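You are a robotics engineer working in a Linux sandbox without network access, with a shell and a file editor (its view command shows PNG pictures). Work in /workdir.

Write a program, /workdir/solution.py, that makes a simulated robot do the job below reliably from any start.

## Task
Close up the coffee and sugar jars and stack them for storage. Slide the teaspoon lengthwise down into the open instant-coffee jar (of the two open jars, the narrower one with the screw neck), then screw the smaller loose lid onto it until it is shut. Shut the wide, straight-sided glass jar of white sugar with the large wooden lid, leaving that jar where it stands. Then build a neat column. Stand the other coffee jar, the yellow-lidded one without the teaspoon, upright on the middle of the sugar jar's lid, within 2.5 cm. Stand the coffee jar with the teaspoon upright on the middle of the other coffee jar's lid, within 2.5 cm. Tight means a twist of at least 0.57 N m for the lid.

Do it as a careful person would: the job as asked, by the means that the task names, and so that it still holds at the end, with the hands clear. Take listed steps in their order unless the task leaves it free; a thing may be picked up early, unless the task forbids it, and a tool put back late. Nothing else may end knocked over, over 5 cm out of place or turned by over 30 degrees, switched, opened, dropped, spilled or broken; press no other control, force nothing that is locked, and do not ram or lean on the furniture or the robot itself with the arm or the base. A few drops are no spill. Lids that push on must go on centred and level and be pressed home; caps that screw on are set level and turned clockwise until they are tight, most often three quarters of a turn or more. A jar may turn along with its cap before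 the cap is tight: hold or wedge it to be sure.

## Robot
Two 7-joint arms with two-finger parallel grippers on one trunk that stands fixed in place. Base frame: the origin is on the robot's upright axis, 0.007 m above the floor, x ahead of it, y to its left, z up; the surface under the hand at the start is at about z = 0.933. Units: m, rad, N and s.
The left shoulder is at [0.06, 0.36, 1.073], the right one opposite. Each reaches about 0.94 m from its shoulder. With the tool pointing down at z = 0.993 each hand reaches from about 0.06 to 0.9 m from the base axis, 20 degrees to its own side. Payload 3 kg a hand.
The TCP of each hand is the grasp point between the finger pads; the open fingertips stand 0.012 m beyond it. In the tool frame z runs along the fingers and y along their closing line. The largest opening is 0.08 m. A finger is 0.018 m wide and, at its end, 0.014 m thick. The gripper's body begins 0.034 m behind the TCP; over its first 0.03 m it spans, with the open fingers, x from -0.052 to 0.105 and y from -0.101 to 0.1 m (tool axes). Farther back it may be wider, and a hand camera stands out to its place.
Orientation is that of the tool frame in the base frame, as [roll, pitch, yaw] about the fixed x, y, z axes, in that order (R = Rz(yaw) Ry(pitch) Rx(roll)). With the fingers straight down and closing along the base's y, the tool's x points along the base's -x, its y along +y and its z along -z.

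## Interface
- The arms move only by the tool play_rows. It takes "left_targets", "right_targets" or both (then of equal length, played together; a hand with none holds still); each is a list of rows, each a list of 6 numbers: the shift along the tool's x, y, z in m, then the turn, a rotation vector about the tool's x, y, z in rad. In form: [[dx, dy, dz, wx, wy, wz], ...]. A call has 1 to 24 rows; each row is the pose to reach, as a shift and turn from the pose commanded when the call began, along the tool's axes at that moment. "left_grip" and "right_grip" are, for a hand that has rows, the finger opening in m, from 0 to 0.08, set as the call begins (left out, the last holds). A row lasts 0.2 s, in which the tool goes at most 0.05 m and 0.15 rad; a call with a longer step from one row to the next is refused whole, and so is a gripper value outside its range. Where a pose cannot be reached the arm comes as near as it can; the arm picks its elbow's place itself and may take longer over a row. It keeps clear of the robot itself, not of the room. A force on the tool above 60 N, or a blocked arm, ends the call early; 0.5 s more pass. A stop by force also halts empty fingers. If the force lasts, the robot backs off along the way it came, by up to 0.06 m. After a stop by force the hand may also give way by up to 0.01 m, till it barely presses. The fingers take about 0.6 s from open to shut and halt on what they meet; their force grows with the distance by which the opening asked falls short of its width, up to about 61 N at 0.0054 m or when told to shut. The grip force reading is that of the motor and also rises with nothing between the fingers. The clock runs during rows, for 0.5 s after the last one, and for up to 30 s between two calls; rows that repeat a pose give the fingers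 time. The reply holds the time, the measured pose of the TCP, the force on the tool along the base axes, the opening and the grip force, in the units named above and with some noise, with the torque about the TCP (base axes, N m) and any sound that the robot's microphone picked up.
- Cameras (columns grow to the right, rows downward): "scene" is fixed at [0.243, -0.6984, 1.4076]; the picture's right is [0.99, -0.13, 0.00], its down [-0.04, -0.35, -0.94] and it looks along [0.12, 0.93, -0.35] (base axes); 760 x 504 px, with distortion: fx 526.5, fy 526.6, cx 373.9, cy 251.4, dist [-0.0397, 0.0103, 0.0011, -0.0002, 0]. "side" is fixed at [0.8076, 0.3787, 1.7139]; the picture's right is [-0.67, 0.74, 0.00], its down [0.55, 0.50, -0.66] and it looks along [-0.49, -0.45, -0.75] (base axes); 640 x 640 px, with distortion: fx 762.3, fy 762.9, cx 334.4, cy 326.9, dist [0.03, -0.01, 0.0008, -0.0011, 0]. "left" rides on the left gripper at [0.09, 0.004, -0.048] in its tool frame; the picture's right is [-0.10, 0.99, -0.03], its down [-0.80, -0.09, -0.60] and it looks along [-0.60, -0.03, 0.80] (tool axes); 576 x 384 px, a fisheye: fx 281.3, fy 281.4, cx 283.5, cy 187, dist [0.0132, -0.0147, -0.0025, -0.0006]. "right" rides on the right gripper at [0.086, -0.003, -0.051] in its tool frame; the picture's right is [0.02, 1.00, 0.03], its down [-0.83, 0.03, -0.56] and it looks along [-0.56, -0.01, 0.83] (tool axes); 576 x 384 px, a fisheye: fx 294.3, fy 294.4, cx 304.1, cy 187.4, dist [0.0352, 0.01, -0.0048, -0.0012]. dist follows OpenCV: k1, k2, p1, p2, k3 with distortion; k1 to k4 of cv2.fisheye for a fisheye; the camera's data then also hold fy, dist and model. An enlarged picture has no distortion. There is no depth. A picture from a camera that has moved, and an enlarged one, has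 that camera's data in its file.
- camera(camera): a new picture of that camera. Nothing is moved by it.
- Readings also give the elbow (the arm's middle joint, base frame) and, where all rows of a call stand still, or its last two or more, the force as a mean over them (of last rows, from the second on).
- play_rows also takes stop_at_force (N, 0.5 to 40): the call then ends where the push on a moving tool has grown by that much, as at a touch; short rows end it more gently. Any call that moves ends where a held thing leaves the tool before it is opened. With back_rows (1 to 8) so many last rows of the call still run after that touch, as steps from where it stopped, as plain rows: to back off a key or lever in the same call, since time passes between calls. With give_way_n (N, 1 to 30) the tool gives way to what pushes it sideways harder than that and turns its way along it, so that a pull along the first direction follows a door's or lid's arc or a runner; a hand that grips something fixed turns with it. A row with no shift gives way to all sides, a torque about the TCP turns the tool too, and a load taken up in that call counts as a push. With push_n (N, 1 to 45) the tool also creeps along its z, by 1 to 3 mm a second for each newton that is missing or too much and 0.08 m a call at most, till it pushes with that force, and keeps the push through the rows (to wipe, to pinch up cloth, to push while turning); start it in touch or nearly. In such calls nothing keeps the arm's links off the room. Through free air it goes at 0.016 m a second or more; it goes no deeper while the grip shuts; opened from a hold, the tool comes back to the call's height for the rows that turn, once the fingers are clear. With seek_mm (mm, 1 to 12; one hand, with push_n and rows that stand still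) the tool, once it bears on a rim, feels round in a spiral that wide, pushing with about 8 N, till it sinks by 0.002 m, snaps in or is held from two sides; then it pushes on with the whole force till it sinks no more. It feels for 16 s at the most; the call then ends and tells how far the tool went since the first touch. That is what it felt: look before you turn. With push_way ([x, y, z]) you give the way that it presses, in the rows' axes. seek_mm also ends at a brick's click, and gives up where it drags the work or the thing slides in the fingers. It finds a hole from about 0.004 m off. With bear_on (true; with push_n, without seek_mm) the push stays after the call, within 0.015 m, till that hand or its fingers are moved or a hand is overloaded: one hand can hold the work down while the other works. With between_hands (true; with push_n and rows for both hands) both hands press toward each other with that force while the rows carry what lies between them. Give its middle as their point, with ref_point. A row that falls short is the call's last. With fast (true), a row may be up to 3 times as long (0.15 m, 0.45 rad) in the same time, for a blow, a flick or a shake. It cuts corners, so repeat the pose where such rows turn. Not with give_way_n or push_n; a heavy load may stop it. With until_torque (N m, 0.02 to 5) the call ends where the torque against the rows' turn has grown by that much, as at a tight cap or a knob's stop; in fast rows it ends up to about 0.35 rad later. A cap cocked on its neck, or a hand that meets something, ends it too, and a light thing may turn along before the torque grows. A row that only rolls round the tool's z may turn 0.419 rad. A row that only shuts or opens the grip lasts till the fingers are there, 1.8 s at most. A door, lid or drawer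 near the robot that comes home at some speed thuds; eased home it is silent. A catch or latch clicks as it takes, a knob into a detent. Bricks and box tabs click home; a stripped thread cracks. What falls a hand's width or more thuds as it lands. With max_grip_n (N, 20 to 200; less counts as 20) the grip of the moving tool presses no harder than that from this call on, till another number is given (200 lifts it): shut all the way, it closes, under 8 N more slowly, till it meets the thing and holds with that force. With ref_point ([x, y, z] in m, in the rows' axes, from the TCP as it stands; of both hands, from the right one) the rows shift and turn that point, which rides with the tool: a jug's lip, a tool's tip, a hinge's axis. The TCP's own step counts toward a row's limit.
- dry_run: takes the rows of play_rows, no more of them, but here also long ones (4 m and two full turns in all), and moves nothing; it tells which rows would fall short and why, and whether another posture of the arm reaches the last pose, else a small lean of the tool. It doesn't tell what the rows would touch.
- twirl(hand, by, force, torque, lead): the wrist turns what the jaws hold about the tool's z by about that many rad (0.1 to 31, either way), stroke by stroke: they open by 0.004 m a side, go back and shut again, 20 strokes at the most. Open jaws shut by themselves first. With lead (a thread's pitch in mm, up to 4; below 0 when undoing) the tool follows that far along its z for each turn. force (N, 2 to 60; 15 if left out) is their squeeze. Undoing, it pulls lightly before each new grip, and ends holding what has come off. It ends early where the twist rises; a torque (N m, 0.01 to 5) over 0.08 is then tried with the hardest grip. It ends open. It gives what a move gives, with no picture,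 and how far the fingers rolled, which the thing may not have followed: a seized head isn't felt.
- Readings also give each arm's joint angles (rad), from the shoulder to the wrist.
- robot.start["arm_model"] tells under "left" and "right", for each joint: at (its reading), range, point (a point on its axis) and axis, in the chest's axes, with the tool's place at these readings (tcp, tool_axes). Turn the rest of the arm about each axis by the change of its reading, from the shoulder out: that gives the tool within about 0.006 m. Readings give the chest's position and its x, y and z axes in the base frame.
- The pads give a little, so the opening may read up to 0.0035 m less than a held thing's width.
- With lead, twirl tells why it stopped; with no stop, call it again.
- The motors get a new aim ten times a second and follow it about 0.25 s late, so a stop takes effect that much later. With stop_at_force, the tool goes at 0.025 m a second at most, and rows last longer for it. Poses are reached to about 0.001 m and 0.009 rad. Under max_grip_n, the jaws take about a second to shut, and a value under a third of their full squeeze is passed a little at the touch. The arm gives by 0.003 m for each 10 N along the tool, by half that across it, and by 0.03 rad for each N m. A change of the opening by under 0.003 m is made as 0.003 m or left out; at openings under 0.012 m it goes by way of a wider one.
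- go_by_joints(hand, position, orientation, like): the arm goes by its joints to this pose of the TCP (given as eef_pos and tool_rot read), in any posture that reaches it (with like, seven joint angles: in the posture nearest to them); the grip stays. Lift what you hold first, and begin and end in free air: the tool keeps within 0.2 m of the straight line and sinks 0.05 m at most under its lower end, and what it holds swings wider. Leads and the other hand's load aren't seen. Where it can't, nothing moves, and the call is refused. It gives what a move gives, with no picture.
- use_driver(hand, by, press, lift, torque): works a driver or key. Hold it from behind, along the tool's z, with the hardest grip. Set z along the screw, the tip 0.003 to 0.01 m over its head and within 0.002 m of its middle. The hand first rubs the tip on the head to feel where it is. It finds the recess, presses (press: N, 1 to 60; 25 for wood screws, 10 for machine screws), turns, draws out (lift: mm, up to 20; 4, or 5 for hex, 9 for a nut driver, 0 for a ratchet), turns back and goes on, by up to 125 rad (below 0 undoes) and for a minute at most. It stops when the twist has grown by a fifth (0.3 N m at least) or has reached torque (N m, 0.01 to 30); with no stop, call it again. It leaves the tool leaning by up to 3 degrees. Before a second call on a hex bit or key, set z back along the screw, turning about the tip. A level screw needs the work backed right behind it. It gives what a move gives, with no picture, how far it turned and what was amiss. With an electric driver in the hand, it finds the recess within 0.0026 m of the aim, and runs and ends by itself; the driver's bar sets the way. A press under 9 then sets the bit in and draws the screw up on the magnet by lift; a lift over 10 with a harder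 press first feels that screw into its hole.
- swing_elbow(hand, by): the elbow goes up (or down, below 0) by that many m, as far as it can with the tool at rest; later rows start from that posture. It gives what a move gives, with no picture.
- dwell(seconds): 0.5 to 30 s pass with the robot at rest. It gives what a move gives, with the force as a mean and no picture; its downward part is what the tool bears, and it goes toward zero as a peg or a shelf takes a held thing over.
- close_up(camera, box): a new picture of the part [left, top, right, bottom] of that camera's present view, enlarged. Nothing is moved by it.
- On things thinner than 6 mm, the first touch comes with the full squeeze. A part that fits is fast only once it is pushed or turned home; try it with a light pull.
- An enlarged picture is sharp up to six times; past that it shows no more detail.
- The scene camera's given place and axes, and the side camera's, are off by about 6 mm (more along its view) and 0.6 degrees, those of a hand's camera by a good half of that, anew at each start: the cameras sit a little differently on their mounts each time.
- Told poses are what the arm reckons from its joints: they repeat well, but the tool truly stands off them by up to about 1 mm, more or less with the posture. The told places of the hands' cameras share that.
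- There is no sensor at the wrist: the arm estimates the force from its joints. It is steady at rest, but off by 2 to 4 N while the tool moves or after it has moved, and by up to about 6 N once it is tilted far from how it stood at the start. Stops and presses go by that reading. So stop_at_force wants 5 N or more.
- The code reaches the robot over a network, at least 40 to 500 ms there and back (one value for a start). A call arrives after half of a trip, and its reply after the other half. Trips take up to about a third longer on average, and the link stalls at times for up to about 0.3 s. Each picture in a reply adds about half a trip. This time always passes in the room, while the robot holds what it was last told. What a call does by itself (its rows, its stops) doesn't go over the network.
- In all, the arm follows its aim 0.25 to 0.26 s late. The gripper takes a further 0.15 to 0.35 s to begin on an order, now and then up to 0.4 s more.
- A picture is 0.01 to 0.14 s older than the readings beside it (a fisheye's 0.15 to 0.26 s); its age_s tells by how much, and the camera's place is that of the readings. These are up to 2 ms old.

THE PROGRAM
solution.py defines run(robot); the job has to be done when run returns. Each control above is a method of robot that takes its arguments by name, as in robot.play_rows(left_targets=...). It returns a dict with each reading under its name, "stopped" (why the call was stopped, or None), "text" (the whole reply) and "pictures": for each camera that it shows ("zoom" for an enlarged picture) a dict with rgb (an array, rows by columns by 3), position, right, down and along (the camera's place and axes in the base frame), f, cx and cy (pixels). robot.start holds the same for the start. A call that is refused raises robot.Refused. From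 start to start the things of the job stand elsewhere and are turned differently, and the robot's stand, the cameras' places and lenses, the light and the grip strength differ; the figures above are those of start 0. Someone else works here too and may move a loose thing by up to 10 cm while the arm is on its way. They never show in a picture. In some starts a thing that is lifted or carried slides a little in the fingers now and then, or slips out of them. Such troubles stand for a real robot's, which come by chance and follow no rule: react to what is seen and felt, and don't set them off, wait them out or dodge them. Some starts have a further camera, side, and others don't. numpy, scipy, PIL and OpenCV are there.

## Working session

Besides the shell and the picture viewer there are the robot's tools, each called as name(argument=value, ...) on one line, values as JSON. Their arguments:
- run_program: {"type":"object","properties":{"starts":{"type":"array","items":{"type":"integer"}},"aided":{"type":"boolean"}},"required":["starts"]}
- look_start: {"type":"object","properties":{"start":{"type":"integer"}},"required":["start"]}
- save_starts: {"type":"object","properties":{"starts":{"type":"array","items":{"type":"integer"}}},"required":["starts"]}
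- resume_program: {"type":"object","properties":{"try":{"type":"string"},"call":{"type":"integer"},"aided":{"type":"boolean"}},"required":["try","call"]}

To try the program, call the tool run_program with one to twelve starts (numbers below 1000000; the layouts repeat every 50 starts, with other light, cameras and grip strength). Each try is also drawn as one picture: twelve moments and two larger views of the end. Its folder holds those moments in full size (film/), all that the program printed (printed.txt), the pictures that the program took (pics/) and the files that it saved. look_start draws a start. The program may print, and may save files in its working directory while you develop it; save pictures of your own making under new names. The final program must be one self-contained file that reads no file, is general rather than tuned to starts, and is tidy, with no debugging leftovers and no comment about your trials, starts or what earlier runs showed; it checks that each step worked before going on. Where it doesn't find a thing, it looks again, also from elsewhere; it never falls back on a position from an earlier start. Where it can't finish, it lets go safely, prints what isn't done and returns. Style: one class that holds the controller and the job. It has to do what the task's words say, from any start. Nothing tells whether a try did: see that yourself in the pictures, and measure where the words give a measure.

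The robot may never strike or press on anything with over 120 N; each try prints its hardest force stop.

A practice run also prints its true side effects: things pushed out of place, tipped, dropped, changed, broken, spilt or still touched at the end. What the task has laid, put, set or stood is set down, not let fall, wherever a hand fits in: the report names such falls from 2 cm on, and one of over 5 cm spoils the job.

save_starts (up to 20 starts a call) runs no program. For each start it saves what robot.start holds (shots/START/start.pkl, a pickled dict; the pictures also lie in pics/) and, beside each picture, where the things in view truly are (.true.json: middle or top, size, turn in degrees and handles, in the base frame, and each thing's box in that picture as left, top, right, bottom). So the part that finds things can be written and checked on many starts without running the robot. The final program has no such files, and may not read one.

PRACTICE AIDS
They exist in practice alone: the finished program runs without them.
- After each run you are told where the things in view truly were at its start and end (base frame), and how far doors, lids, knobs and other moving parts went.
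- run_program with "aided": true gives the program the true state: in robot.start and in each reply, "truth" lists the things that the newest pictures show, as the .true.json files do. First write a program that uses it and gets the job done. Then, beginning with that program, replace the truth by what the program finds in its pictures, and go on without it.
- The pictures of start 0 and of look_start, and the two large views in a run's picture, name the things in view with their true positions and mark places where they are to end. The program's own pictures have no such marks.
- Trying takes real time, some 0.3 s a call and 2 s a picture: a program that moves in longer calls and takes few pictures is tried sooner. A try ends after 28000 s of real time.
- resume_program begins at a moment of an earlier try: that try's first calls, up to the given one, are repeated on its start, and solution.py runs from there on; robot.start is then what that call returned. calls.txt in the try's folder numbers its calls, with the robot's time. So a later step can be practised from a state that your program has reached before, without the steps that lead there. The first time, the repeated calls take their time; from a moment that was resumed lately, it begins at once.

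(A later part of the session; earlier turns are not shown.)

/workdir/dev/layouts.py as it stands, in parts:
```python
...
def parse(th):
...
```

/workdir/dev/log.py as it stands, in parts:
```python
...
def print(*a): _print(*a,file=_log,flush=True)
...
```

run_program(starts=[608,617,618,619,620,621,622,623,625,626,627,628])

```text
start 608: the program ran to its end; ended at 646 s after 330 calls; force stops 0; side effects: none; picture: runs/087_start608/film.png
truly, at the start (base frame, m): teaspoon middle [0.346, 0.247, 0.944], turned 11.0 degrees; coffee jar top [0.301, 0.105, 0.941], turned 121.0 degrees; coffee jar middle [0.301, 0.105, 1.019], turned 121.0 degrees; glass storage jar middle [0.563, -0.127, 1.019], turned -75.0 degrees; coffee jar middle [0.513, 0.043, 1.019], turned -71.0 degrees; lid middle [0.324, -0.124, 0.95], turned -95.0 degrees; lid middle [0.513, 0.043, 1.091], turned -71.0 degrees
truly, at the end (base frame, m): teaspoon middle [0.567, -0.129, 1.35], turned -38.0 degrees; coffee jar top [0.565, -0.127, 1.287], turned 24.0 degrees; coffee jar middle [0.565, -0.127, 1.365], turned 24.0 degrees; glass storage jar middle [0.563, -0.127, 1.019], turned -75.0 degrees; coffee jar middle [0.563, -0.126, 1.198], turned -71.0 degrees; lid middle [0.563, -0.126, 1.104], turned -94.0 degrees; lid middle [0.563, -0.126, 1.27], turned -71.0 degrees; enamel mug middle [0.355, -0.532, 0.977], turned -124.0 degrees; lid middle [0.565, -0.127, 1.437], turned -75.0 degrees
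truly, parts that move: spray bottle trigger turns from 0 (shut) to 20 (open) degrees: -0 at the start, -0 to -0 on the way, -0 at the end
The job is done.

start 617: the program ran to its end; ended at 648 s after 318 calls; force stops 0; side effects: none; picture: runs/087_start617/film.png
truly, at the start (base frame, m): teaspoon middle [0.316, 0.011, 0.943], turned 130.0 degrees; coffee jar top [0.351, 0.25, 0.939], turned -71.0 degrees; coffee jar middle [0.351, 0.25, 1.017], turned -71.0 degrees; glass storage jar middle [0.542, -0.14, 1.017], turned -101.0 degrees; coffee jar middle [0.579, 0.0, 1.017], turned 69.0 degrees; lid middle [0.329, -0.168, 0.948], turned -92.0 degrees; lid middle [0.579, 0.0, 1.089], turned 69.0 degrees
truly, at the end (base frame, m): teaspoon middle [0.539, -0.14, 1.348], turned -153.0 degrees; coffee jar top [0.542, -0.139, 1.285], turned -121.0 degrees; coffee jar middle [0.542, -0.139, 1.363], turned -121.0 degrees; glass storage jar middle [0.542, -0.14, 1.017], turned -101.0 degrees; coffee jar middle [0.541, -0.14, 1.196], turned 70.0 degrees; lid middle [0.541, -0.139, 1.102], turned -94.0 degrees; lid middle [0.541, -0.14, 1.268], turned 70.0 degrees; lid middle [0.542, -0.139, 1.435], turned -85.0 degrees; enamel mug middle [0.313, -0.559, 0.975], turned -133.0 degrees; spray bottle trigger middle [0.728, -0.52, 1.161], turned to -0.0 degrees (shut 0.0, open 20.0)
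truly, parts that move: spray bottle trigger turns from 0 (shut) to 20 (open) degrees: -0 at the start, -0 to -0 on the way, -0 at the end
The job is done.

start 618: the program ran to its end; ended at 822 s after 415 calls; force stops 0; side effects: none; picture: runs/087_start618/film.png
truly, at the start (base frame, m): teaspoon middle [0.262, 0.001, 0.944], turned -8.0 degrees; coffee jar top [0.217, 0.176, 0.941], turned -81.0 degrees; coffee jar middle [0.217, 0.176, 1.018], turned -81.0 degrees; glass storage jar middle [0.416, -0.006, 1.019], turned 20.0 degrees; coffee jar middle [0.509, 0.156, 1.018], turned 95.0 degrees; lid middle [0.304, -0.104, 0.949], turned -89.0 degrees; lid middle [0.509, 0.156, 1.09], turned 95.0 degrees; lid middle [0.468, 0.3, 0.95], turned -83.0 degrees
truly, at the end (base frame, m): teaspoon middle [0.417, -0.01, 1.35], turned -58.0 degrees; coffee jar top [0.416, -0.006, 1.287], turned 124.0 degrees; coffee jar middle [0.416, -0.006, 1.364], turned 124.0 degrees; glass storage jar middle [0.416, -0.006, 1.019], turned 20.0 degrees; coffee jar middle [0.416, -0.007, 1.198], turned 95.0 degrees; lid middle [0.416, -0.006, 1.104], turned -90.0 degrees; lid middle [0.416, -0.007, 1.27], turned 95.0 degrees; enamel mug middle [0.417, -0.399, 0.977], turned -62.0 degrees
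truly, parts that move: spray bottle trigger turns from 0 (shut) to 20 (open) degrees: -0 at the start, -0 to -0 on the way, -0 at the end
The job is done.

start 619: the program ran to its end; ended at 747 s after 355 calls; force stops 0; side effects: none; picture: runs/087_start619/film.png
truly, at the start (base frame, m): teaspoon middle [0.217, 0.053, 0.95], turned -108.0 degrees; coffee jar top [0.312, 0.201, 0.947], turned 135.0 degrees; coffee jar middle [0.312, 0.201, 1.025], turned 135.0 degrees; glass storage jar middle [0.335, -0.334, 1.025], turned -104.0 degrees; coffee jar middle [0.491, -0.043, 1.025], turned -78.0 degrees; lid middle [0.284, -0.193, 0.956], turned -92.0 degrees; lid middle [0.491, -0.043, 1.097], turned -78.0 degrees; lid middle [0.468, 0.187, 0.956], turned -90.0 degrees; badly stained scouring sponge middle [0.625, 0.402, 0.963]
truly, at the end (base frame, m): teaspoon middle [0.333, -0.331, 1.356], turned 147.0 degrees; coffee jar top [0.335, -0.334, 1.293], turned 60.0 degrees; coffee jar middle [0.335, -0.334, 1.37], turned 60.0 degrees; glass storage jar middle [0.335, -0.334, 1.025], turned -104.0 degrees; coffee jar middle [0.335, -0.334, 1.204], turned -78.0 degrees; lid middle [0.335, -0.334, 1.11], turned -92.0 degrees; lid middle [0.335, -0.334, 1.276], turned -78.0 degrees; lid middle [0.335, -0.334, 1.442], turned -111.0 degrees
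truly, parts that move: spray bottle trigger turns from 0 (shut) to 20 (open) degrees: -0 at the start, -0 to -0 on the way, -0 at the end
The job is done.

start 620: the program ran to its end; ended at 752 s after 372 calls; force stops 0; side effects: none; picture: runs/087_start620/film.png
truly, at the start (base frame, m): teaspoon middle [0.242, -0.017, 0.941], turned 61.0 degrees; coffee jar top [0.313, 0.112, 0.938], turned -84.0 degrees; coffee jar middle [0.313, 0.112, 1.016], turned -84.0 degrees; glass storage jar middle [0.343, -0.374, 1.016], turned -119.0 degrees; coffee jar middle [0.537, -0.023, 1.016], turned -6.0 degrees; lid middle [0.279, -0.161, 0.947], turned -99.0 degrees; lid middle [0.537, -0.023, 1.088], turned -6.0 degrees; saucer middle [0.522, -0.334, 0.944], turned -95.0 degrees; spray bottle trigger middle [0.688, -0.523, 1.159], turned to -0.0 degrees (shut 0.0, open 20.0)
truly, at the end (base frame, m): teaspoon middle [0.339, -0.374, 1.347], turned 162.0 degrees; coffee jar top [0.342, -0.376, 1.284], turned 165.0 degrees; coffee jar middle [0.342, -0.376, 1.362], turned 165.0 degrees; glass storage jar middle [0.344, -0.374, 1.016], turned -119.0 degrees; coffee jar middle [0.343, -0.377, 1.195], turned -89.0 degrees; lid middle [0.344, -0.374, 1.101], turned -100.0 degrees; lid middle [0.343, -0.377, 1.267], turned -89.0 degrees; lid middle [0.342, -0.376, 1.434], turned -143.0 degrees
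truly, parts that move: spray bottle trigger turns from 0 (shut) to 20 (open) degrees: -0 at the start, -0 to -0 on the way, -0 at the end
The job is done.

start 621: the program ran to its end; ended at 614 s after 320 calls; force stops 0; side effects: none; picture: runs/087_start621/film.png
truly, at the start (base frame, m): teaspoon middle [0.398, -0.005, 0.954], turned 133.0 degrees; coffee jar top [0.433, 0.156, 0.951], turned 95.0 degrees; coffee jar middle [0.433, 0.156, 1.028], turned 95.0 degrees; glass storage jar middle [0.598, -0.022, 1.029], turned 17.0 degrees; coffee jar middle [0.718, 0.042, 1.028], turned -87.0 degrees; lid middle [0.464, -0.139, 0.959], turned -88.0 degrees; lid middle [0.718, 0.042, 1.1], turned -87.0 degrees
truly, at the end (base frame, m): teaspoon middle [0.596, -0.021, 1.36], turned 170.0 degrees; coffee jar top [0.599, -0.023, 1.297], turned 23.0 degrees; coffee jar middle [0.599, -0.023, 1.374], turned 23.0 degrees; glass storage jar middle [0.598, -0.022, 1.029], turned 17.0 degrees; coffee jar middle [0.599, -0.024, 1.208], turned -89.0 degrees; lid middle [0.598, -0.022, 1.113], turned -90.0 degrees; lid middle [0.599, -0.024, 1.28], turned -89.0 degrees; enamel mug middle [0.506, -0.472, 0.987], turned -118.0 degrees
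truly, parts that move: spray bottle trigger turns from 0 (shut) to 20 (open) degrees: -0 at the start, -0 to -0 on the way, -0 at the end
The job is done.

start 622: the program ran to its end; ended at 724 s after 358 calls; force stops 0; side effects: none; picture: runs/087_start622/film.png
truly, at the start (base frame, m): teaspoon middle [0.312, 0.149, 0.956], turned -13.0 degrees; coffee jar top [0.396, 0.245, 0.953], turned 8.0 degrees; coffee jar middle [0.396, 0.245, 1.03], turned 8.0 degrees; glass storage jar middle [0.483, -0.144, 1.031], turned 112.0 degrees; coffee jar middle [0.53, 0.004, 1.03], turned 13.0 degrees; lid middle [0.342, -0.178, 0.961], turned -82.0 degrees; lid middle [0.53, 0.004, 1.102], turned 13.0 degrees; lid middle [0.545, 0.218, 0.962], turned -84.0 degrees
truly, at the end (base frame, m): teaspoon middle [0.481, -0.145, 1.362], turned -177.0 degrees; coffee jar top [0.485, -0.145, 1.299], turned -56.0 degrees; coffee jar middle [0.485, -0.145, 1.376], turned -56.0 degrees; glass storage jar middle [0.483, -0.144, 1.031], turned 112.0 degrees; coffee jar middle [0.484, -0.144, 1.21], turned 13.0 degrees; lid middle [0.483, -0.144, 1.116], turned -80.0 degrees; lid middle [0.484, -0.144, 1.282], turned 13.0 degrees; lid middle [0.485, -0.145, 1.448], turned 37.0 degrees; enamel mug middle [0.362, -0.54, 0.989], turned -37.0 degrees
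truly, parts that move: spray bottle trigger turns from 0 (shut) to 20 (open) degrees: -0 at the start, -0 to -0 on the way, -0 at the end
The job is done.

start 623: the program ran to its end; ended at 864 s after 395 calls; force stops 0; side effects: none; picture: runs/087_start623/film.png
truly, at the start (base frame, m): teaspoon middle [0.261, 0.174, 0.942], turned -70.0 degrees; coffee jar top [0.289, 0.327, 0.939], turned 160.0 degrees; coffee jar middle [0.289, 0.327, 1.016], turned 160.0 degrees; glass storage jar middle [0.51, -0.108, 1.017], turned 153.0 degrees; coffee jar middle [0.467, 0.046, 1.016], turned -101.0 degrees; lid middle [0.298, -0.115, 0.948], turned -83.0 degrees; lid middle [0.467, 0.046, 1.088], turned -101.0 degrees
truly, at the end (base frame, m): teaspoon middle [0.507, -0.106, 1.348], turned 162.0 degrees; coffee jar top [0.51, -0.108, 1.285], turned 16.0 degrees; coffee jar middle [0.51, -0.108, 1.363], turned 16.0 degrees; glass storage jar middle [0.51, -0.108, 1.017], turned 153.0 degrees; coffee jar middle [0.51, -0.108, 1.196], turned -101.0 degrees; lid middle [0.51, -0.108, 1.102], turned -83.0 degrees; lid middle [0.51, -0.108, 1.268], turned -101.0 degrees
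truly, parts that move: spray bottle trigger turns from 0 (shut) to 20 (open) degrees: -0 at the start, -0 to -0 on the way, -0 at the end
Trouble while putting the teaspoon into the coffee jar: the fingers missed the teaspoon
The job is done.

start 625: the program ran to its end; ended at 792 s after 343 calls; force stops 0; side effects: none; picture: runs/087_start625/film.png
truly, at the start (base frame, m): teaspoon middle [0.278, 0.112, 0.939], turned 91.0 degrees; coffee jar top [0.381, 0.185, 0.936], turned 104.0 degrees; coffee jar middle [0.381, 0.185, 1.013], turned 104.0 degrees; glass storage jar middle [0.532, -0.15, 1.014], turned -3.0 degrees; coffee jar middle [0.533, 0.102, 1.013], turned -82.0 degrees; lid middle [0.298, -0.122, 0.945], turned -97.0 degrees; lid middle [0.533, 0.102, 1.085], turned -82.0 degrees; spray bottle trigger middle [0.722, -0.443, 1.157], turned to -0.0 degrees (shut 0.0, open 20.0)
truly, at the end (base frame, m): teaspoon middle [0.535, -0.146, 1.345], turned 97.0 degrees; coffee jar top [0.535, -0.149, 1.282], turned 39.0 degrees; coffee jar middle [0.535, -0.149, 1.359], turned 39.0 degrees; glass storage jar middle [0.532, -0.15, 1.014], turned -3.0 degrees; coffee jar middle [0.535, -0.15, 1.193], turned -79.0 degrees; lid middle [0.532, -0.15, 1.099], turned -93.0 degrees; lid middle [0.535, -0.15, 1.265], turned -79.0 degrees; lid middle [0.535, -0.149, 1.431], turned -170.0 degrees; enamel mug middle [0.336, -0.433, 0.972], turned -88.0 degrees; spray bottle trigger middle [0.722, -0.443, 1.157], turned to -0.0 degrees (shut 0.0, open 20.0)
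truly, parts that move: spray bottle trigger turns from 0 (shut) to 20 (open) degrees: -0 at the start, -0 to -0 on the way, -0 at the end
The job is done.

start 626: the program ran to its end; ended at 970 s after 388 calls; force stops 0; side effects: none; picture: runs/087_start626/film.png
truly, at the start (base frame, m): teaspoon middle [0.315, 0.104, 0.938], turned 77.0 degrees; coffee jar top [0.418, 0.167, 0.935], turned 108.0 degrees; coffee jar middle [0.418, 0.167, 1.012], turned 108.0 degrees; glass storage jar middle [0.374, -0.37, 1.013], turned 6.0 degrees; coffee jar middle [0.531, -0.009, 1.012], turned 57.0 degrees; lid middle [0.312, -0.197, 0.944], turned -94.0 degrees; lid middle [0.531, -0.009, 1.084], turned 57.0 degrees; spray bottle trigger middle [0.731, -0.541, 1.156], turned to -0.0 degrees (shut 0.0, open 20.0); lid middle [0.542, 0.14, 0.944], turned -96.0 degrees; saucer middle [0.556, -0.346, 0.941], turned -105.0 degrees; spray bottle middle [0.742, -0.577, 1.066], turned -72.0 degrees
truly, at the end (base frame, m): teaspoon middle [0.377, -0.377, 1.349], turned 99.0 degrees; coffee jar top [0.375, -0.372, 1.281], turned 43.0 degrees; coffee jar middle [0.375, -0.372, 1.359], turned 43.0 degrees; glass storage jar middle [0.375, -0.37, 1.013], turned 6.0 degrees; coffee jar middle [0.375, -0.371, 1.192], turned 17.0 degrees; lid middle [0.375, -0.37, 1.098], turned -95.0 degrees; lid middle [0.375, -0.371, 1.264], turned 17.0 degrees; lid middle [0.375, -0.372, 1.431], turned -95.0 degrees
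truly, parts that move: spray bottle trigger turns from 0 (shut) to 20 (open) degrees: -0 at the start, -0 to -0 on the way, -0 at the end
The job is done.

start 627: the program ran to its end; ended at 756 s after 370 calls; force stops 0; side effects: none; picture: runs/087_start627/film.png
truly, at the start (base frame, m): teaspoon middle [0.215, 0.151, 0.948], turned 126.0 degrees; coffee jar top [0.328, 0.12, 0.945], turned 102.0 degrees; coffee jar middle [0.328, 0.12, 1.023], turned 102.0 degrees; glass storage jar middle [0.448, -0.202, 1.023], turned -144.0 degrees; coffee jar middle [0.493, 0.096, 1.023], turned -142.0 degrees; lid middle [0.281, -0.189, 0.954], turned -85.0 degrees; lid middle [0.493, 0.096, 1.095], turned -142.0 degrees; spray bottle trigger middle [0.725, -0.477, 1.167], turned to -0.0 degrees (shut 0.0, open 20.0); lid middle [0.478, 0.199, 0.954], turned -91.0 degrees; saucer middle [0.605, -0.359, 0.951], turned -33.0 degrees
truly, at the end (base frame, m): teaspoon middle [0.45, -0.198, 1.355], turned 89.0 degrees; coffee jar top [0.449, -0.202, 1.292], turned -118.0 degrees; coffee jar middle [0.449, -0.202, 1.369], turned -118.0 degrees; glass storage jar middle [0.448, -0.202, 1.023], turned -144.0 degrees; coffee jar middle [0.448, -0.202, 1.203], turned 178.0 degrees; lid middle [0.448, -0.202, 1.108], turned -50.0 degrees; lid middle [0.448, -0.202, 1.275], turned 178.0 degrees; enamel mug middle [0.4, -0.578, 0.981], turned -67.0 degrees; lid middle [0.449, -0.202, 1.441], turned -32.0 degrees
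truly, parts that move: spray bottle trigger turns from 0 (shut) to 20 (open) degrees: -0 at the start, -0 to -0 on the way, -0 at the end
The job is done.

start 628: the program ran to its end; ended at 769 s after 404 calls; force stops 0; side effects: none; picture: runs/087_start628/film.png
truly, at the start (base frame, m): teaspoon middle [0.425, 0.111, 0.951], turned -131.0 degrees; coffee jar top [0.274, 0.081, 0.948], turned 64.0 degrees; coffee jar middle [0.274, 0.081, 1.026], turned 64.0 degrees; glass storage jar middle [0.474, -0.118, 1.026], turned -47.0 degrees; coffee jar middle [0.58, 0.027, 1.026], turned -77.0 degrees; lid middle [0.324, -0.157, 0.957], turned -85.0 degrees; lid middle [0.58, 0.027, 1.098], turned -77.0 degrees; lid middle [0.504, 0.212, 0.957], turned -91.0 degrees; saucer middle [0.62, -0.277, 0.954], turned -98.0 degrees
truly, at the end (base frame, m): teaspoon middle [0.475, -0.121, 1.357], turned -19.0 degrees; coffee jar top [0.471, -0.121, 1.294], turned -81.0 degrees; coffee jar middle [0.471, -0.121, 1.372], turned -81.0 degrees; glass storage jar middle [0.474, -0.118, 1.026], turned -47.0 degrees; coffee jar middle [0.472, -0.12, 1.205], turned -76.0 degrees; lid middle [0.474, -0.118, 1.111], turned -86.0 degrees; lid middle [0.472, -0.12, 1.277], turned -76.0 degrees; lid middle [0.471, -0.121, 1.444], turned 55.0 degrees; enamel mug middle [0.348, -0.545, 0.984], turned -59.0 degrees
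truly, parts that move: spray bottle trigger turns from 0 (shut) to 20 (open) degrees: -0 at the start, -0 to -0 on the way, -0 at the end
Trouble while setting the cap on that jar: a move ended early (stopped in row 9 (left hand): the held thing left the tool; the commanded pose is now the measured one)
Trouble while setting the cap on that jar: a move ended early (stopped in row 7 (left hand): the held thing left the tool; the commanded pose is now the measured one)
The job is done.
```

```bash
cd /workdir && cmp solution.py dev/final_v5.py && echo same
```

```text
same
```

run_program(starts=[629,630,631,632,634,635,638,639,641,642,643,644])

```text
start 629: the program ran to its end; ended at 664 s after 340 calls; force stops 0; side effects: none; picture: runs/088_start629/film.png
truly, at the start (base frame, m): teaspoon middle [0.297, 0.029, 0.952], turned -8.0 degrees; coffee jar top [0.269, 0.121, 0.948], turned -54.0 degrees; coffee jar middle [0.269, 0.121, 1.026], turned -54.0 degrees; glass storage jar middle [0.498, -0.097, 1.026], turned 128.0 degrees; coffee jar middle [0.553, 0.094, 1.026], turned -45.0 degrees; lid middle [0.331, -0.099, 0.957], turned -82.0 degrees; lid middle [0.553, 0.094, 1.098], turned -45.0 degrees
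truly, at the end (base frame, m): teaspoon middle [0.502, -0.099, 1.357], turned -4.0 degrees; coffee jar top [0.499, -0.098, 1.294], turned 177.0 degrees; coffee jar middle [0.499, -0.099, 1.372], turned 177.0 degrees; glass storage jar middle [0.499, -0.097, 1.026], turned 128.0 degrees; coffee jar middle [0.499, -0.098, 1.205], turned -45.0 degrees; lid middle [0.499, -0.097, 1.111], turned -86.0 degrees; lid middle [0.499, -0.098, 1.277], turned -45.0 degrees; enamel mug middle [0.37, -0.481, 0.984], turned -70.0 degrees; lid middle [0.499, -0.099, 1.444], turned -134.0 degrees
truly, parts that move: spray bottle trigger turns from 0 (shut) to 20 (open) degrees: -0 at the start, -0 to -0 on the way, -0 at the end
The job is done.

start 630: the program ran to its end; ended at 776 s after 385 calls; force stops 0; side effects: none; picture: runs/088_start630/film.png
truly, at the start (base frame, m): teaspoon middle [0.3, 0.015, 0.944], turned 64.0 degrees; coffee jar top [0.381, 0.168, 0.941], turned -118.0 degrees; coffee jar middle [0.381, 0.168, 1.019], turned -118.0 degrees; glass storage jar middle [0.446, -0.295, 1.019], turned 55.0 degrees; coffee jar middle [0.575, 0.086, 1.019], turned 61.0 degrees; lid middle [0.358, -0.133, 0.95], turned -82.0 degrees; lid middle [0.575, 0.086, 1.091], turned 61.0 degrees
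truly, at the end (base frame, m): teaspoon middle [0.446, -0.298, 1.35], turned -86.0 degrees; coffee jar top [0.446, -0.294, 1.287], turned 5.0 degrees; coffee jar middle [0.446, -0.294, 1.365], turned 5.0 degrees; glass storage jar middle [0.446, -0.296, 1.019], turned 55.0 degrees; coffee jar middle [0.447, -0.295, 1.198], turned -18.0 degrees; lid middle [0.446, -0.296, 1.104], turned -81.0 degrees; lid middle [0.447, -0.295, 1.27], turned -18.0 degrees
truly, parts that move: spray bottle trigger turns from 0 (shut) to 20 (open) degrees: -0 at the start, -0 to -0 on the way, -0 at the end
Trouble while tightening the cap: the left hand has lost its firm hold
The job is done.

start 631: the program ran to its end; ended at 737 s after 367 calls; force stops 0; side effects: none; picture: runs/088_start631/film.png
truly, at the start (base frame, m): teaspoon middle [0.395, 0.031, 0.951], turned -118.0 degrees; coffee jar top [0.421, 0.164, 0.948], turned -173.0 degrees; coffee jar middle [0.421, 0.164, 1.026], turned -173.0 degrees; glass storage jar middle [0.53, -0.138, 1.026], turned 120.0 degrees; coffee jar middle [0.564, 0.007, 1.026], turned -108.0 degrees; lid middle [0.296, -0.168, 0.957], turned -93.0 degrees; lid middle [0.564, 0.007, 1.098], turned -108.0 degrees; lid middle [0.548, 0.193, 0.957], turned -90.0 degrees
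truly, at the end (base frame, m): teaspoon middle [0.526, -0.135, 1.357], turned 174.0 degrees; coffee jar top [0.529, -0.138, 1.294], turned 119.0 degrees; coffee jar middle [0.529, -0.138, 1.371], turned 119.0 degrees; glass storage jar middle [0.529, -0.138, 1.026], turned 120.0 degrees; coffee jar middle [0.53, -0.138, 1.205], turned -108.0 degrees; lid middle [0.529, -0.138, 1.111], turned -92.0 degrees; lid middle [0.53, -0.138, 1.277], turned -108.0 degrees; lid middle [0.529, -0.138, 1.443], turned 27.0 degrees; spray bottle trigger middle [0.697, -0.51, 1.169], turned to -0.0 degrees (shut 0.0, open 20.0); enamel mug middle [0.35, -0.496, 0.984], turned -110.0 degrees
truly, parts that move: spray bottle trigger turns from 0 (shut) to 20 (open) degrees: -0 at the start, -0 to -0 on the way, -0 at the end
The job is done.

start 632: the program ran to its end; ended at 647 s after 325 calls; force stops 0; side effects: none; picture: runs/088_start632/film.png
truly, at the start (base frame, m): teaspoon middle [0.356, 0.023, 0.937], turned 106.0 degrees; coffee jar top [0.486, 0.11, 0.934], turned -104.0 degrees; coffee jar middle [0.486, 0.11, 1.012], turned -104.0 degrees; glass storage jar middle [0.578, -0.137, 1.012], turned 54.0 degrees; coffee jar middle [0.591, -0.007, 1.012], turned 21.0 degrees; lid middle [0.355, -0.147, 0.943], turned -85.0 degrees; lid middle [0.591, -0.007, 1.084], turned 21.0 degrees; lid middle [0.555, 0.241, 0.943], turned -81.0 degrees
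truly, at the end (base frame, m): teaspoon middle [0.577, -0.134, 1.344], turned 132.0 degrees; coffee jar top [0.579, -0.137, 1.281], turned -137.0 degrees; coffee jar middle [0.579, -0.137, 1.358], turned -137.0 degrees; glass storage jar middle [0.578, -0.137, 1.012], turned 54.0 degrees; coffee jar middle [0.579, -0.137, 1.192], turned 21.0 degrees; lid middle [0.578, -0.137, 1.097], turned -81.0 degrees; lid middle [0.579, -0.137, 1.264], turned 21.0 degrees; lid middle [0.579, -0.137, 1.43], turned -46.0 degrees; enamel mug middle [0.461, -0.464, 0.97], turned -127.0 degrees
truly, parts that move: spray bottle trigger turns from 0 (shut) to 20 (open) degrees: -0 at the start, -0 to -0 on the way, -0 at the end
The job is done.

start 634: the program ran to its end; ended at 920 s after 466 calls; force stops 0; side effects: none; picture: runs/088_start634/film.png
truly, at the start (base frame, m): teaspoon middle [0.302, 0.194, 0.944], turned -72.0 degrees; coffee jar top [0.406, 0.061, 0.941], turned -57.0 degrees; coffee jar middle [0.406, 0.061, 1.018], turned -57.0 degrees; glass storage jar middle [0.549, -0.183, 1.019], turned -2.0 degrees; coffee jar middle [0.565, 0.05, 1.018], turned 84.0 degrees; lid middle [0.368, -0.158, 0.95], turned -80.0 degrees; lid middle [0.565, 0.05, 1.09], turned 84.0 degrees; lid middle [0.557, 0.228, 0.95], turned -86.0 degrees
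truly, at the end (base frame, m): teaspoon middle [0.553, -0.186, 1.35], turned -46.0 degrees; coffee jar top [0.55, -0.184, 1.287], turned 42.0 degrees; coffee jar middle [0.55, -0.184, 1.364], turned 42.0 degrees; glass storage jar middle [0.549, -0.183, 1.019], turned -2.0 degrees; coffee jar middle [0.55, -0.184, 1.198], turned 84.0 degrees; lid middle [0.549, -0.183, 1.104], turned -78.0 degrees; lid middle [0.55, -0.184, 1.27], turned 84.0 degrees; lid middle [0.55, -0.184, 1.436], turned 30.0 degrees; enamel mug middle [0.438, -0.568, 0.977], turned -91.0 degrees
truly, parts that move: spray bottle trigger turns from 0 (shut) to 20 (open) degrees: -0 at the start, -0 to -0 on the way, -0 at the end
The job is done.

start 635: the program ran to its end; ended at 727 s after 345 calls; force stops 0; side effects: none; picture: runs/088_start635/film.png
truly, at the start (base frame, m): teaspoon middle [0.367, -0.05, 0.939], turned 47.0 degrees; coffee jar top [0.302, 0.104, 0.936], turned 145.0 degrees; coffee jar middle [0.302, 0.104, 1.013], turned 145.0 degrees; glass storage jar middle [0.337, -0.387, 1.014], turned 78.0 degrees; coffee jar middle [0.541, -0.157, 1.013], turned 34.0 degrees; lid middle [0.306, -0.224, 0.944], turned -91.0 degrees; lid middle [0.541, -0.157, 1.085], turned 34.0 degrees; lid middle [0.542, 0.132, 0.945], turned -90.0 degrees; spray bottle trigger middle [0.707, -0.571, 1.157], turned to -0.0 degrees (shut 0.0, open 20.0); saucer middle [0.526, -0.468, 0.941], turned -45.0 degrees
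truly, at the end (base frame, m): teaspoon middle [0.334, -0.385, 1.345], turned 125.0 degrees; coffee jar top [0.337, -0.387, 1.281], turned 33.0 degrees; coffee jar middle [0.337, -0.387, 1.359], turned 33.0 degrees; glass storage jar middle [0.337, -0.387, 1.014], turned 78.0 degrees; coffee jar middle [0.336, -0.387, 1.192], turned -46.0 degrees; lid middle [0.337, -0.387, 1.098], turned -90.0 degrees; lid middle [0.336, -0.387, 1.264], turned -46.0 degrees
truly, parts that move: spray bottle trigger turns from 0 (shut) to 20 (open) degrees: -0 at the start, -0 to -0 on the way, -0 at the end
The job is done.

start 638: the program ran to its end; ended at 779 s after 329 calls; force stops 0; side effects: none; picture: runs/088_start638/film.png
truly, at the start (base frame, m): teaspoon middle [0.342, 0.046, 0.953], turned 132.0 degrees; coffee jar top [0.358, 0.274, 0.95], turned -75.0 degrees; coffee jar middle [0.358, 0.274, 1.028], turned -75.0 degrees; glass storage jar middle [0.543, -0.168, 1.028], turned 96.0 degrees; coffee jar middle [0.564, -0.013, 1.028], turned -112.0 degrees; lid middle [0.337, -0.187, 0.959], turned -88.0 degrees; lid middle [0.564, -0.013, 1.1], turned -112.0 degrees; lid middle [0.543, 0.192, 0.959], turned -92.0 degrees
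truly, at the end (base frame, m): teaspoon middle [0.541, -0.171, 1.359], turned -161.0 degrees; coffee jar top [0.543, -0.168, 1.296], turned -134.0 degrees; coffee jar middle [0.543, -0.168, 1.374], turned -134.0 degrees; glass storage jar middle [0.543, -0.168, 1.028], turned 96.0 degrees; coffee jar middle [0.544, -0.168, 1.207], turned -111.0 degrees; lid middle [0.543, -0.168, 1.113], turned -86.0 degrees; lid middle [0.544, -0.168, 1.279], turned -111.0 degrees; lid middle [0.543, -0.168, 1.446], turned -74.0 degrees; enamel mug middle [0.422, -0.56, 0.986], turned -134.0 degrees
truly, parts that move: spray bottle trigger turns from 0 (shut) to 20 (open) degrees: -0 at the start, -0 to -0 on the way, -0 at the end
The job is done.

start 639: the program ran to its end; ended at 903 s after 442 calls; force stops 0; side effects: none; picture: runs/088_start639/film.png
truly, at the start (base frame, m): teaspoon middle [0.32, -0.066, 0.948], turned -142.0 degrees; coffee jar top [0.4, 0.156, 0.945], turned 129.0 degrees; coffee jar middle [0.4, 0.156, 1.022], turned 129.0 degrees; glass storage jar middle [0.398, -0.333, 1.023], turned 78.0 degrees; coffee jar middle [0.582, -0.047, 1.022], turned -64.0 degrees; lid middle [0.323, -0.196, 0.954], turned -96.0 degrees; lid middle [0.582, -0.047, 1.094], turned -64.0 degrees; spray bottle trigger middle [0.745, -0.527, 1.166], turned to -0.0 degrees (shut 0.0, open 20.0)
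truly, at the end (base frame, m): teaspoon middle [0.403, -0.331, 1.354], turned 84.0 degrees; coffee jar top [0.401, -0.335, 1.291], turned 58.0 degrees; coffee jar middle [0.401, -0.335, 1.368], turned 58.0 degrees; glass storage jar middle [0.398, -0.333, 1.023], turned 78.0 degrees; coffee jar middle [0.398, -0.334, 1.202], turned -104.0 degrees; lid middle [0.398, -0.333, 1.108], turned -97.0 degrees; lid middle [0.398, -0.334, 1.274], turned -104.0 degrees
truly, parts that move: spray bottle trigger turns from 0 (shut) to 20 (open) degrees: -0 at the start, -0 to -0 on the way, -0 at the end
Trouble while putting the teaspoon into the coffee jar: the fingers missed the teaspoon
Trouble while putting the teaspoon into the coffee jar: a move ended early (stopped in row 7 (right hand): the held thing left the tool; the commanded pose is now the measured one)
The job is done.

start 641: the program ran to its end; ended at 636 s after 320 calls; force stops 0; side effects: none; picture: runs/088_start641/film.png
truly, at the start (base frame, m): teaspoon middle [0.326, 0.012, 0.943], turned 155.0 degrees; coffee jar top [0.303, 0.154, 0.94], turned -90.0 degrees; coffee jar middle [0.303, 0.154, 1.018], turned -90.0 degrees; glass storage jar middle [0.357, -0.238, 1.018], turned 165.0 degrees; coffee jar middle [0.552, 0.049, 1.018], turned 0.0 degrees; lid middle [0.348, -0.093, 0.949], turned -92.0 degrees; lid middle [0.552, 0.049, 1.09], turned 0.0 degrees; lid middle [0.538, 0.271, 0.949], turned -91.0 degrees; saucer middle [0.586, -0.256, 0.947], turned -129.0 degrees; spray bottle trigger middle [0.788, -0.39, 1.162], turned to -0.0 degrees (shut 0.0, open 20.0)
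truly, at the end (base frame, m): teaspoon middle [0.352, -0.238, 1.349], turned -158.0 degrees; coffee jar top [0.355, -0.237, 1.286], turned 172.0 degrees; coffee jar middle [0.355, -0.236, 1.364], turned 172.0 degrees; glass storage jar middle [0.357, -0.238, 1.018], turned 165.0 degrees; coffee jar middle [0.358, -0.238, 1.197], turned -39.0 degrees; lid middle [0.357, -0.238, 1.103], turned -128.0 degrees; lid middle [0.358, -0.238, 1.269], turned -39.0 degrees; lid middle [0.355, -0.236, 1.436], turned -135.0 degrees
truly, parts that move: spray bottle trigger turns from 0 (shut) to 20 (open) degrees: -0 at the start, -0 to -0 on the way, -0 at the end
The job is done.

start 642: the program ran to its end; ended at 698 s after 360 calls; force stops 0; side effects: none; picture: runs/088_start642/film.png
truly, at the start (base frame, m): teaspoon middle [0.436, -0.037, 0.951], turned 83.0 degrees; coffee jar top [0.539, 0.095, 0.948], turned -108.0 degrees; coffee jar middle [0.539, 0.095, 1.025], turned -108.0 degrees; glass storage jar middle [0.62, -0.15, 1.026], turned 175.0 degrees; coffee jar middle [0.654, -0.004, 1.025], turned -71.0 degrees; lid middle [0.41, -0.18, 0.956], turned -98.0 degrees; lid middle [0.654, -0.004, 1.097], turned -71.0 degrees
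truly, at the end (base frame, m): teaspoon middle [0.624, -0.148, 1.357], turned 9.0 degrees; coffee jar top [0.621, -0.151, 1.294], turned 125.0 degrees; coffee jar middle [0.621, -0.151, 1.371], turned 125.0 degrees; glass storage jar middle [0.621, -0.15, 1.026], turned 175.0 degrees; coffee jar middle [0.621, -0.15, 1.205], turned -71.0 degrees; lid middle [0.62, -0.15, 1.11], turned -97.0 degrees; lid middle [0.621, -0.15, 1.277], turned -71.0 degrees; enamel mug middle [0.372, -0.594, 0.984], turned -51.0 degrees; lid middle [0.621, -0.151, 1.443], turned 86.0 degrees
truly, parts that move: spray bottle trigger turns from 0 (shut) to 20 (open) degrees: -0 at the start, -0 to -0 on the way, -0 at the end
The job is done.

start 643: the program ran to its end; ended at 864 s after 360 calls; force stops 0; side effects: none; picture: runs/088_start643/film.png
truly, at the start (base frame, m): teaspoon middle [0.343, 0.018, 0.942], turned -15.0 degrees; coffee jar top [0.469, 0.137, 0.939], turned 150.0 degrees; coffee jar middle [0.469, 0.137, 1.016], turned 150.0 degrees; glass storage jar middle [0.555, -0.206, 1.017], turned -88.0 degrees; coffee jar middle [0.593, 0.011, 1.016], turned 36.0 degrees; lid middle [0.34, -0.202, 0.947], turned -91.0 degrees; lid middle [0.593, 0.011, 1.088], turned 36.0 degrees; lid middle [0.572, 0.145, 0.948], turned -98.0 degrees
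truly, at the end (base frame, m): teaspoon middle [0.556, -0.203, 1.348], turned 77.0 degrees; coffee jar top [0.556, -0.206, 1.285], turned 77.0 degrees; coffee jar middle [0.556, -0.206, 1.362], turned 77.0 degrees; glass storage jar middle [0.555, -0.206, 1.017], turned -88.0 degrees; coffee jar middle [0.555, -0.206, 1.196], turned 36.0 degrees; lid middle [0.555, -0.206, 1.101], turned -95.0 degrees; lid middle [0.555, -0.206, 1.268], turned 36.0 degrees; enamel mug middle [0.314, -0.575, 0.975], turned -120.0 degrees
truly, parts that move: spray bottle trigger turns from 0 (shut) to 20 (open) degrees: -0 at the start, -0 to -0 on the way, -0 at the end
The job is done.

start 644: the program ran to its end; ended at 990 s after 454 calls; force stops 0; side effects: none; picture: runs/088_start644/film.png
truly, at the start (base frame, m): teaspoon middle [0.52, -0.025, 0.939], turned -111.0 degrees; coffee jar top [0.468, 0.128, 0.936], turned 142.0 degrees; coffee jar middle [0.468, 0.128, 1.013], turned 142.0 degrees; glass storage jar middle [0.638, -0.168, 1.014], turned 171.0 degrees; coffee jar middle [0.728, 0.044, 1.013], turned 108.0 degrees; lid middle [0.495, -0.17, 0.944], turned -88.0 degrees; lid middle [0.728, 0.044, 1.085], turned 108.0 degrees
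truly, at the end (base frame, m): teaspoon middle [0.639, -0.17, 1.345], turned -141.0 degrees; coffee jar top [0.641, -0.167, 1.282], turned 67.0 degrees; coffee jar middle [0.641, -0.167, 1.359], turned 67.0 degrees; glass storage jar middle [0.639, -0.168, 1.014], turned 171.0 degrees; coffee jar middle [0.639, -0.167, 1.193], turned 108.0 degrees; lid middle [0.639, -0.168, 1.099], turned -89.0 degrees; lid middle [0.639, -0.167, 1.265], turned 108.0 degrees; enamel mug middle [0.476, -0.511, 0.972], turned -113.0 degrees; lid middle [0.641, -0.167, 1.431], turned -130.0 degrees
truly, parts that move: spray bottle trigger turns from 0 (shut) to 20 (open) degrees: -0 at the start, -0 to -0 on the way, -0 at the end
Trouble while putting the teaspoon into the coffee jar: the fingers missed the teaspoon
The job is done.
```

```bash
cd /workdir && cmp solution.py dev/final_v5.py && echo same; grep -n "print(\|open(\|truth\|pickle\|self\.note\|self\.seen\|voted\|^class \|^import\|^from" solution.py | cut -c1-130; grep -niE "#.*(start [0-9]|trial|earlier run|debug|todo)" solution.py; python3 - <<'EOF'
import ast,re
s=open('/workdir/solution.py').read(); t=ast.parse(s)
names=[n.name for n in ast.walk(t) if isinstance(n,ast.FunctionDef)]+[x.id for n in t.body if isinstance(n,ast.Assign) for x in ast.walk(n.targets[0]) if isinstance(x,ast.Name)]
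print('unused:',[n for n in names if len(re.findall(r'\b'+n+r'\b',s))<2])
import cv2
im=cv2.imread('/workdir/runs/087_start626/film.png'); cv2.imwrite('/tmp/m.png',im[600:,:640])
EOF
```

```text
same
7:import contextlib
8:import itertools
9:import re
10:from functools import partial
12:import cv2
13:import numpy as np
14:from scipy.spatial.transform import Rotation
95:class Trouble(Exception):
99:class Blocked(Trouble):
487:class Job:
1555:                print(f"Trouble while {steps[0][0]}: {trouble}")
1564:        print("Not done: " + "; ".join(what for what, _ in steps) if steps else "The job is done.")
unused: ['__init__']
```

View /tmp/m.png

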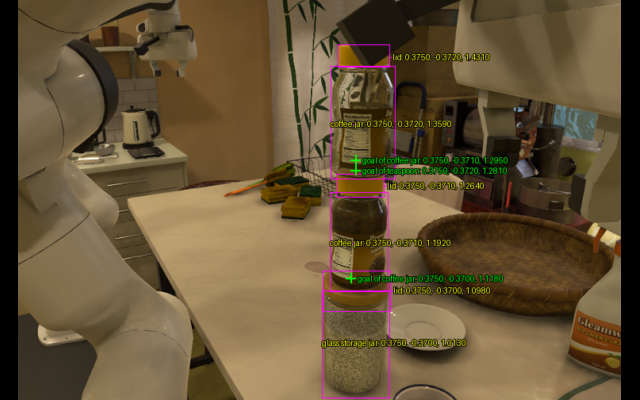

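run_program(starts=[645,647,648])

```text
start 645: the program ran to its end; ended at 635 s after 321 calls; force stops 0; side effects: none; picture: runs/089_start645/film.png
truly, at the start (base frame, m): teaspoon middle [0.312, 0.005, 0.942], turned -155.0 degrees; coffee jar top [0.354, 0.112, 0.939], turned 14.0 degrees; coffee jar middle [0.354, 0.112, 1.016], turned 14.0 degrees; glass storage jar middle [0.503, -0.07, 1.017], turned -132.0 degrees; coffee jar middle [0.53, 0.091, 1.016], turned -111.0 degrees; lid middle [0.294, -0.118, 0.948], turned -91.0 degrees; lid middle [0.53, 0.091, 1.088], turned -111.0 degrees; spray bottle trigger middle [0.732, -0.437, 1.16], turned to -0.0 degrees (shut 0.0, open 20.0); saucer middle [0.547, -0.344, 0.945], turned -95.0 degrees; spray bottle middle [0.745, -0.472, 1.07], turned -70.0 degrees; lid middle [0.509, 0.236, 0.948], turned -87.0 degrees
truly, at the end (base frame, m): teaspoon middle [0.502, -0.068, 1.348], turned 111.0 degrees; coffee jar top [0.504, -0.071, 1.285], turned -130.0 degrees; coffee jar middle [0.504, -0.071, 1.362], turned -130.0 degrees; glass storage jar middle [0.503, -0.07, 1.017], turned -132.0 degrees; coffee jar middle [0.503, -0.07, 1.196], turned -111.0 degrees; lid middle [0.503, -0.069, 1.102], turned -94.0 degrees; lid middle [0.503, -0.07, 1.268], turned -111.0 degrees; enamel mug middle [0.356, -0.469, 0.975], turned -47.0 degrees; spray bottle trigger middle [0.732, -0.437, 1.16], turned to -0.0 degrees (shut 0.0, open 20.0)
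truly, parts that move: spray bottle trigger turns from 0 (shut) to 20 (open) degrees: -0 at the start, -0 to -0 on the way, -0 at the end
The job is done.

start 647: the program ran to its end; ended at 758 s after 354 calls; force stops 0; side effects: none; picture: runs/089_start647/film.png
truly, at the start (base frame, m): teaspoon middle [0.366, 0.026, 0.943], turned 43.0 degrees; coffee jar top [0.436, 0.135, 0.94], turned -173.0 degrees; coffee jar middle [0.436, 0.135, 1.017], turned -173.0 degrees; glass storage jar middle [0.318, -0.258, 1.018], turned -167.0 degrees; coffee jar middle [0.518, -0.004, 1.017], turned -48.0 degrees; lid middle [0.275, -0.13, 0.949], turned -96.0 degrees; lid middle [0.518, -0.004, 1.089], turned -48.0 degrees; lid middle [0.476, 0.234, 0.949], turned -93.0 degrees; spray bottle trigger middle [0.694, -0.448, 1.161], turned to -0.0 degrees (shut 0.0, open 20.0); saucer middle [0.511, -0.275, 0.945], turned -76.0 degrees
truly, at the end (base frame, m): teaspoon middle [0.313, -0.257, 1.349], turned -158.0 degrees; coffee jar top [0.316, -0.256, 1.286], turned 82.0 degrees; coffee jar middle [0.316, -0.256, 1.363], turned 82.0 degrees; glass storage jar middle [0.318, -0.258, 1.018], turned -167.0 degrees; coffee jar middle [0.319, -0.258, 1.197], turned -88.0 degrees; lid middle [0.318, -0.258, 1.103], turned -60.0 degrees; lid middle [0.319, -0.258, 1.269], turned -88.0 degrees; lid middle [0.316, -0.256, 1.435], turned 84.0 degrees
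truly, parts that move: spray bottle trigger turns from 0 (shut) to 20 (open) degrees: -0 at the start, -0 to -0 on the way, -0 at the end
The job is done.

start 648: the program ran to its end; ended at 792 s after 349 calls; force stops 0; side effects: none; picture: runs/089_start648/film.png
truly, at the start (base frame, m): teaspoon middle [0.298, 0.07, 0.946], turned -107.0 degrees; coffee jar top [0.409, 0.122, 0.943], turned 53.0 degrees; coffee jar middle [0.409, 0.122, 1.021], turned 53.0 degrees; glass storage jar middle [0.353, -0.329, 1.021], turned -28.0 degrees; coffee jar middle [0.512, -0.068, 1.021], turned -35.0 degrees; lid middle [0.325, -0.156, 0.952], turned -96.0 degrees; lid middle [0.512, -0.068, 1.093], turned -35.0 degrees; lid middle [0.554, 0.212, 0.952], turned -94.0 degrees
truly, at the end (base frame, m): teaspoon middle [0.356, -0.328, 1.352], turned 0.0 degrees; coffee jar top [0.353, -0.33, 1.289], turned -63.0 degrees; coffee jar middle [0.353, -0.33, 1.366], turned -63.0 degrees; glass storage jar middle [0.353, -0.329, 1.021], turned -28.0 degrees; coffee jar middle [0.353, -0.33, 1.2], turned -116.0 degrees; lid middle [0.353, -0.329, 1.106], turned -95.0 degrees; lid middle [0.353, -0.33, 1.272], turned -116.0 degrees; lid middle [0.353, -0.33, 1.438], turned -120.0 degrees
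truly, parts that move: spray bottle trigger turns from 0 (shut) to 20 (open) degrees: -0 at the start, -0 to -0 on the way, -0 at the end
The job is done.
```

```bash
cd /workdir && cmp solution.py runs/089_start648/solution.py && echo "same as tested"; grep -c . runs/08[789]_*/printed.txt | wc -l; grep "Trouble\|Not done" runs/08[789]_*/printed.txt | sed 's|runs/||; s|/printed.txt||' | cut -c1-170
```

```text
same as tested
27
087_start623:Trouble while putting the teaspoon into the coffee jar: the fingers missed the teaspoon
087_start628:Trouble while setting the cap on that jar: a move ended early (stopped in row 9 (left hand): the held thing left the tool; the commanded pose is now the meas
087_start628:Trouble while setting the cap on that jar: a move ended early (stopped in row 7 (left hand): the held thing left the tool; the commanded pose is now the meas
088_start630:Trouble while tightening the cap: the left hand has lost its firm hold
088_start639:Trouble while putting the teaspoon into the coffee jar: the fingers missed the teaspoon
088_start639:Trouble while putting the teaspoon into the coffee jar: a move ended early (stopped in row 7 (right hand): the held thing left the tool; the commanded pose i
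088_start644:Trouble while putting the teaspoon into the coffee jar: the fingers missed the teaspoon
```

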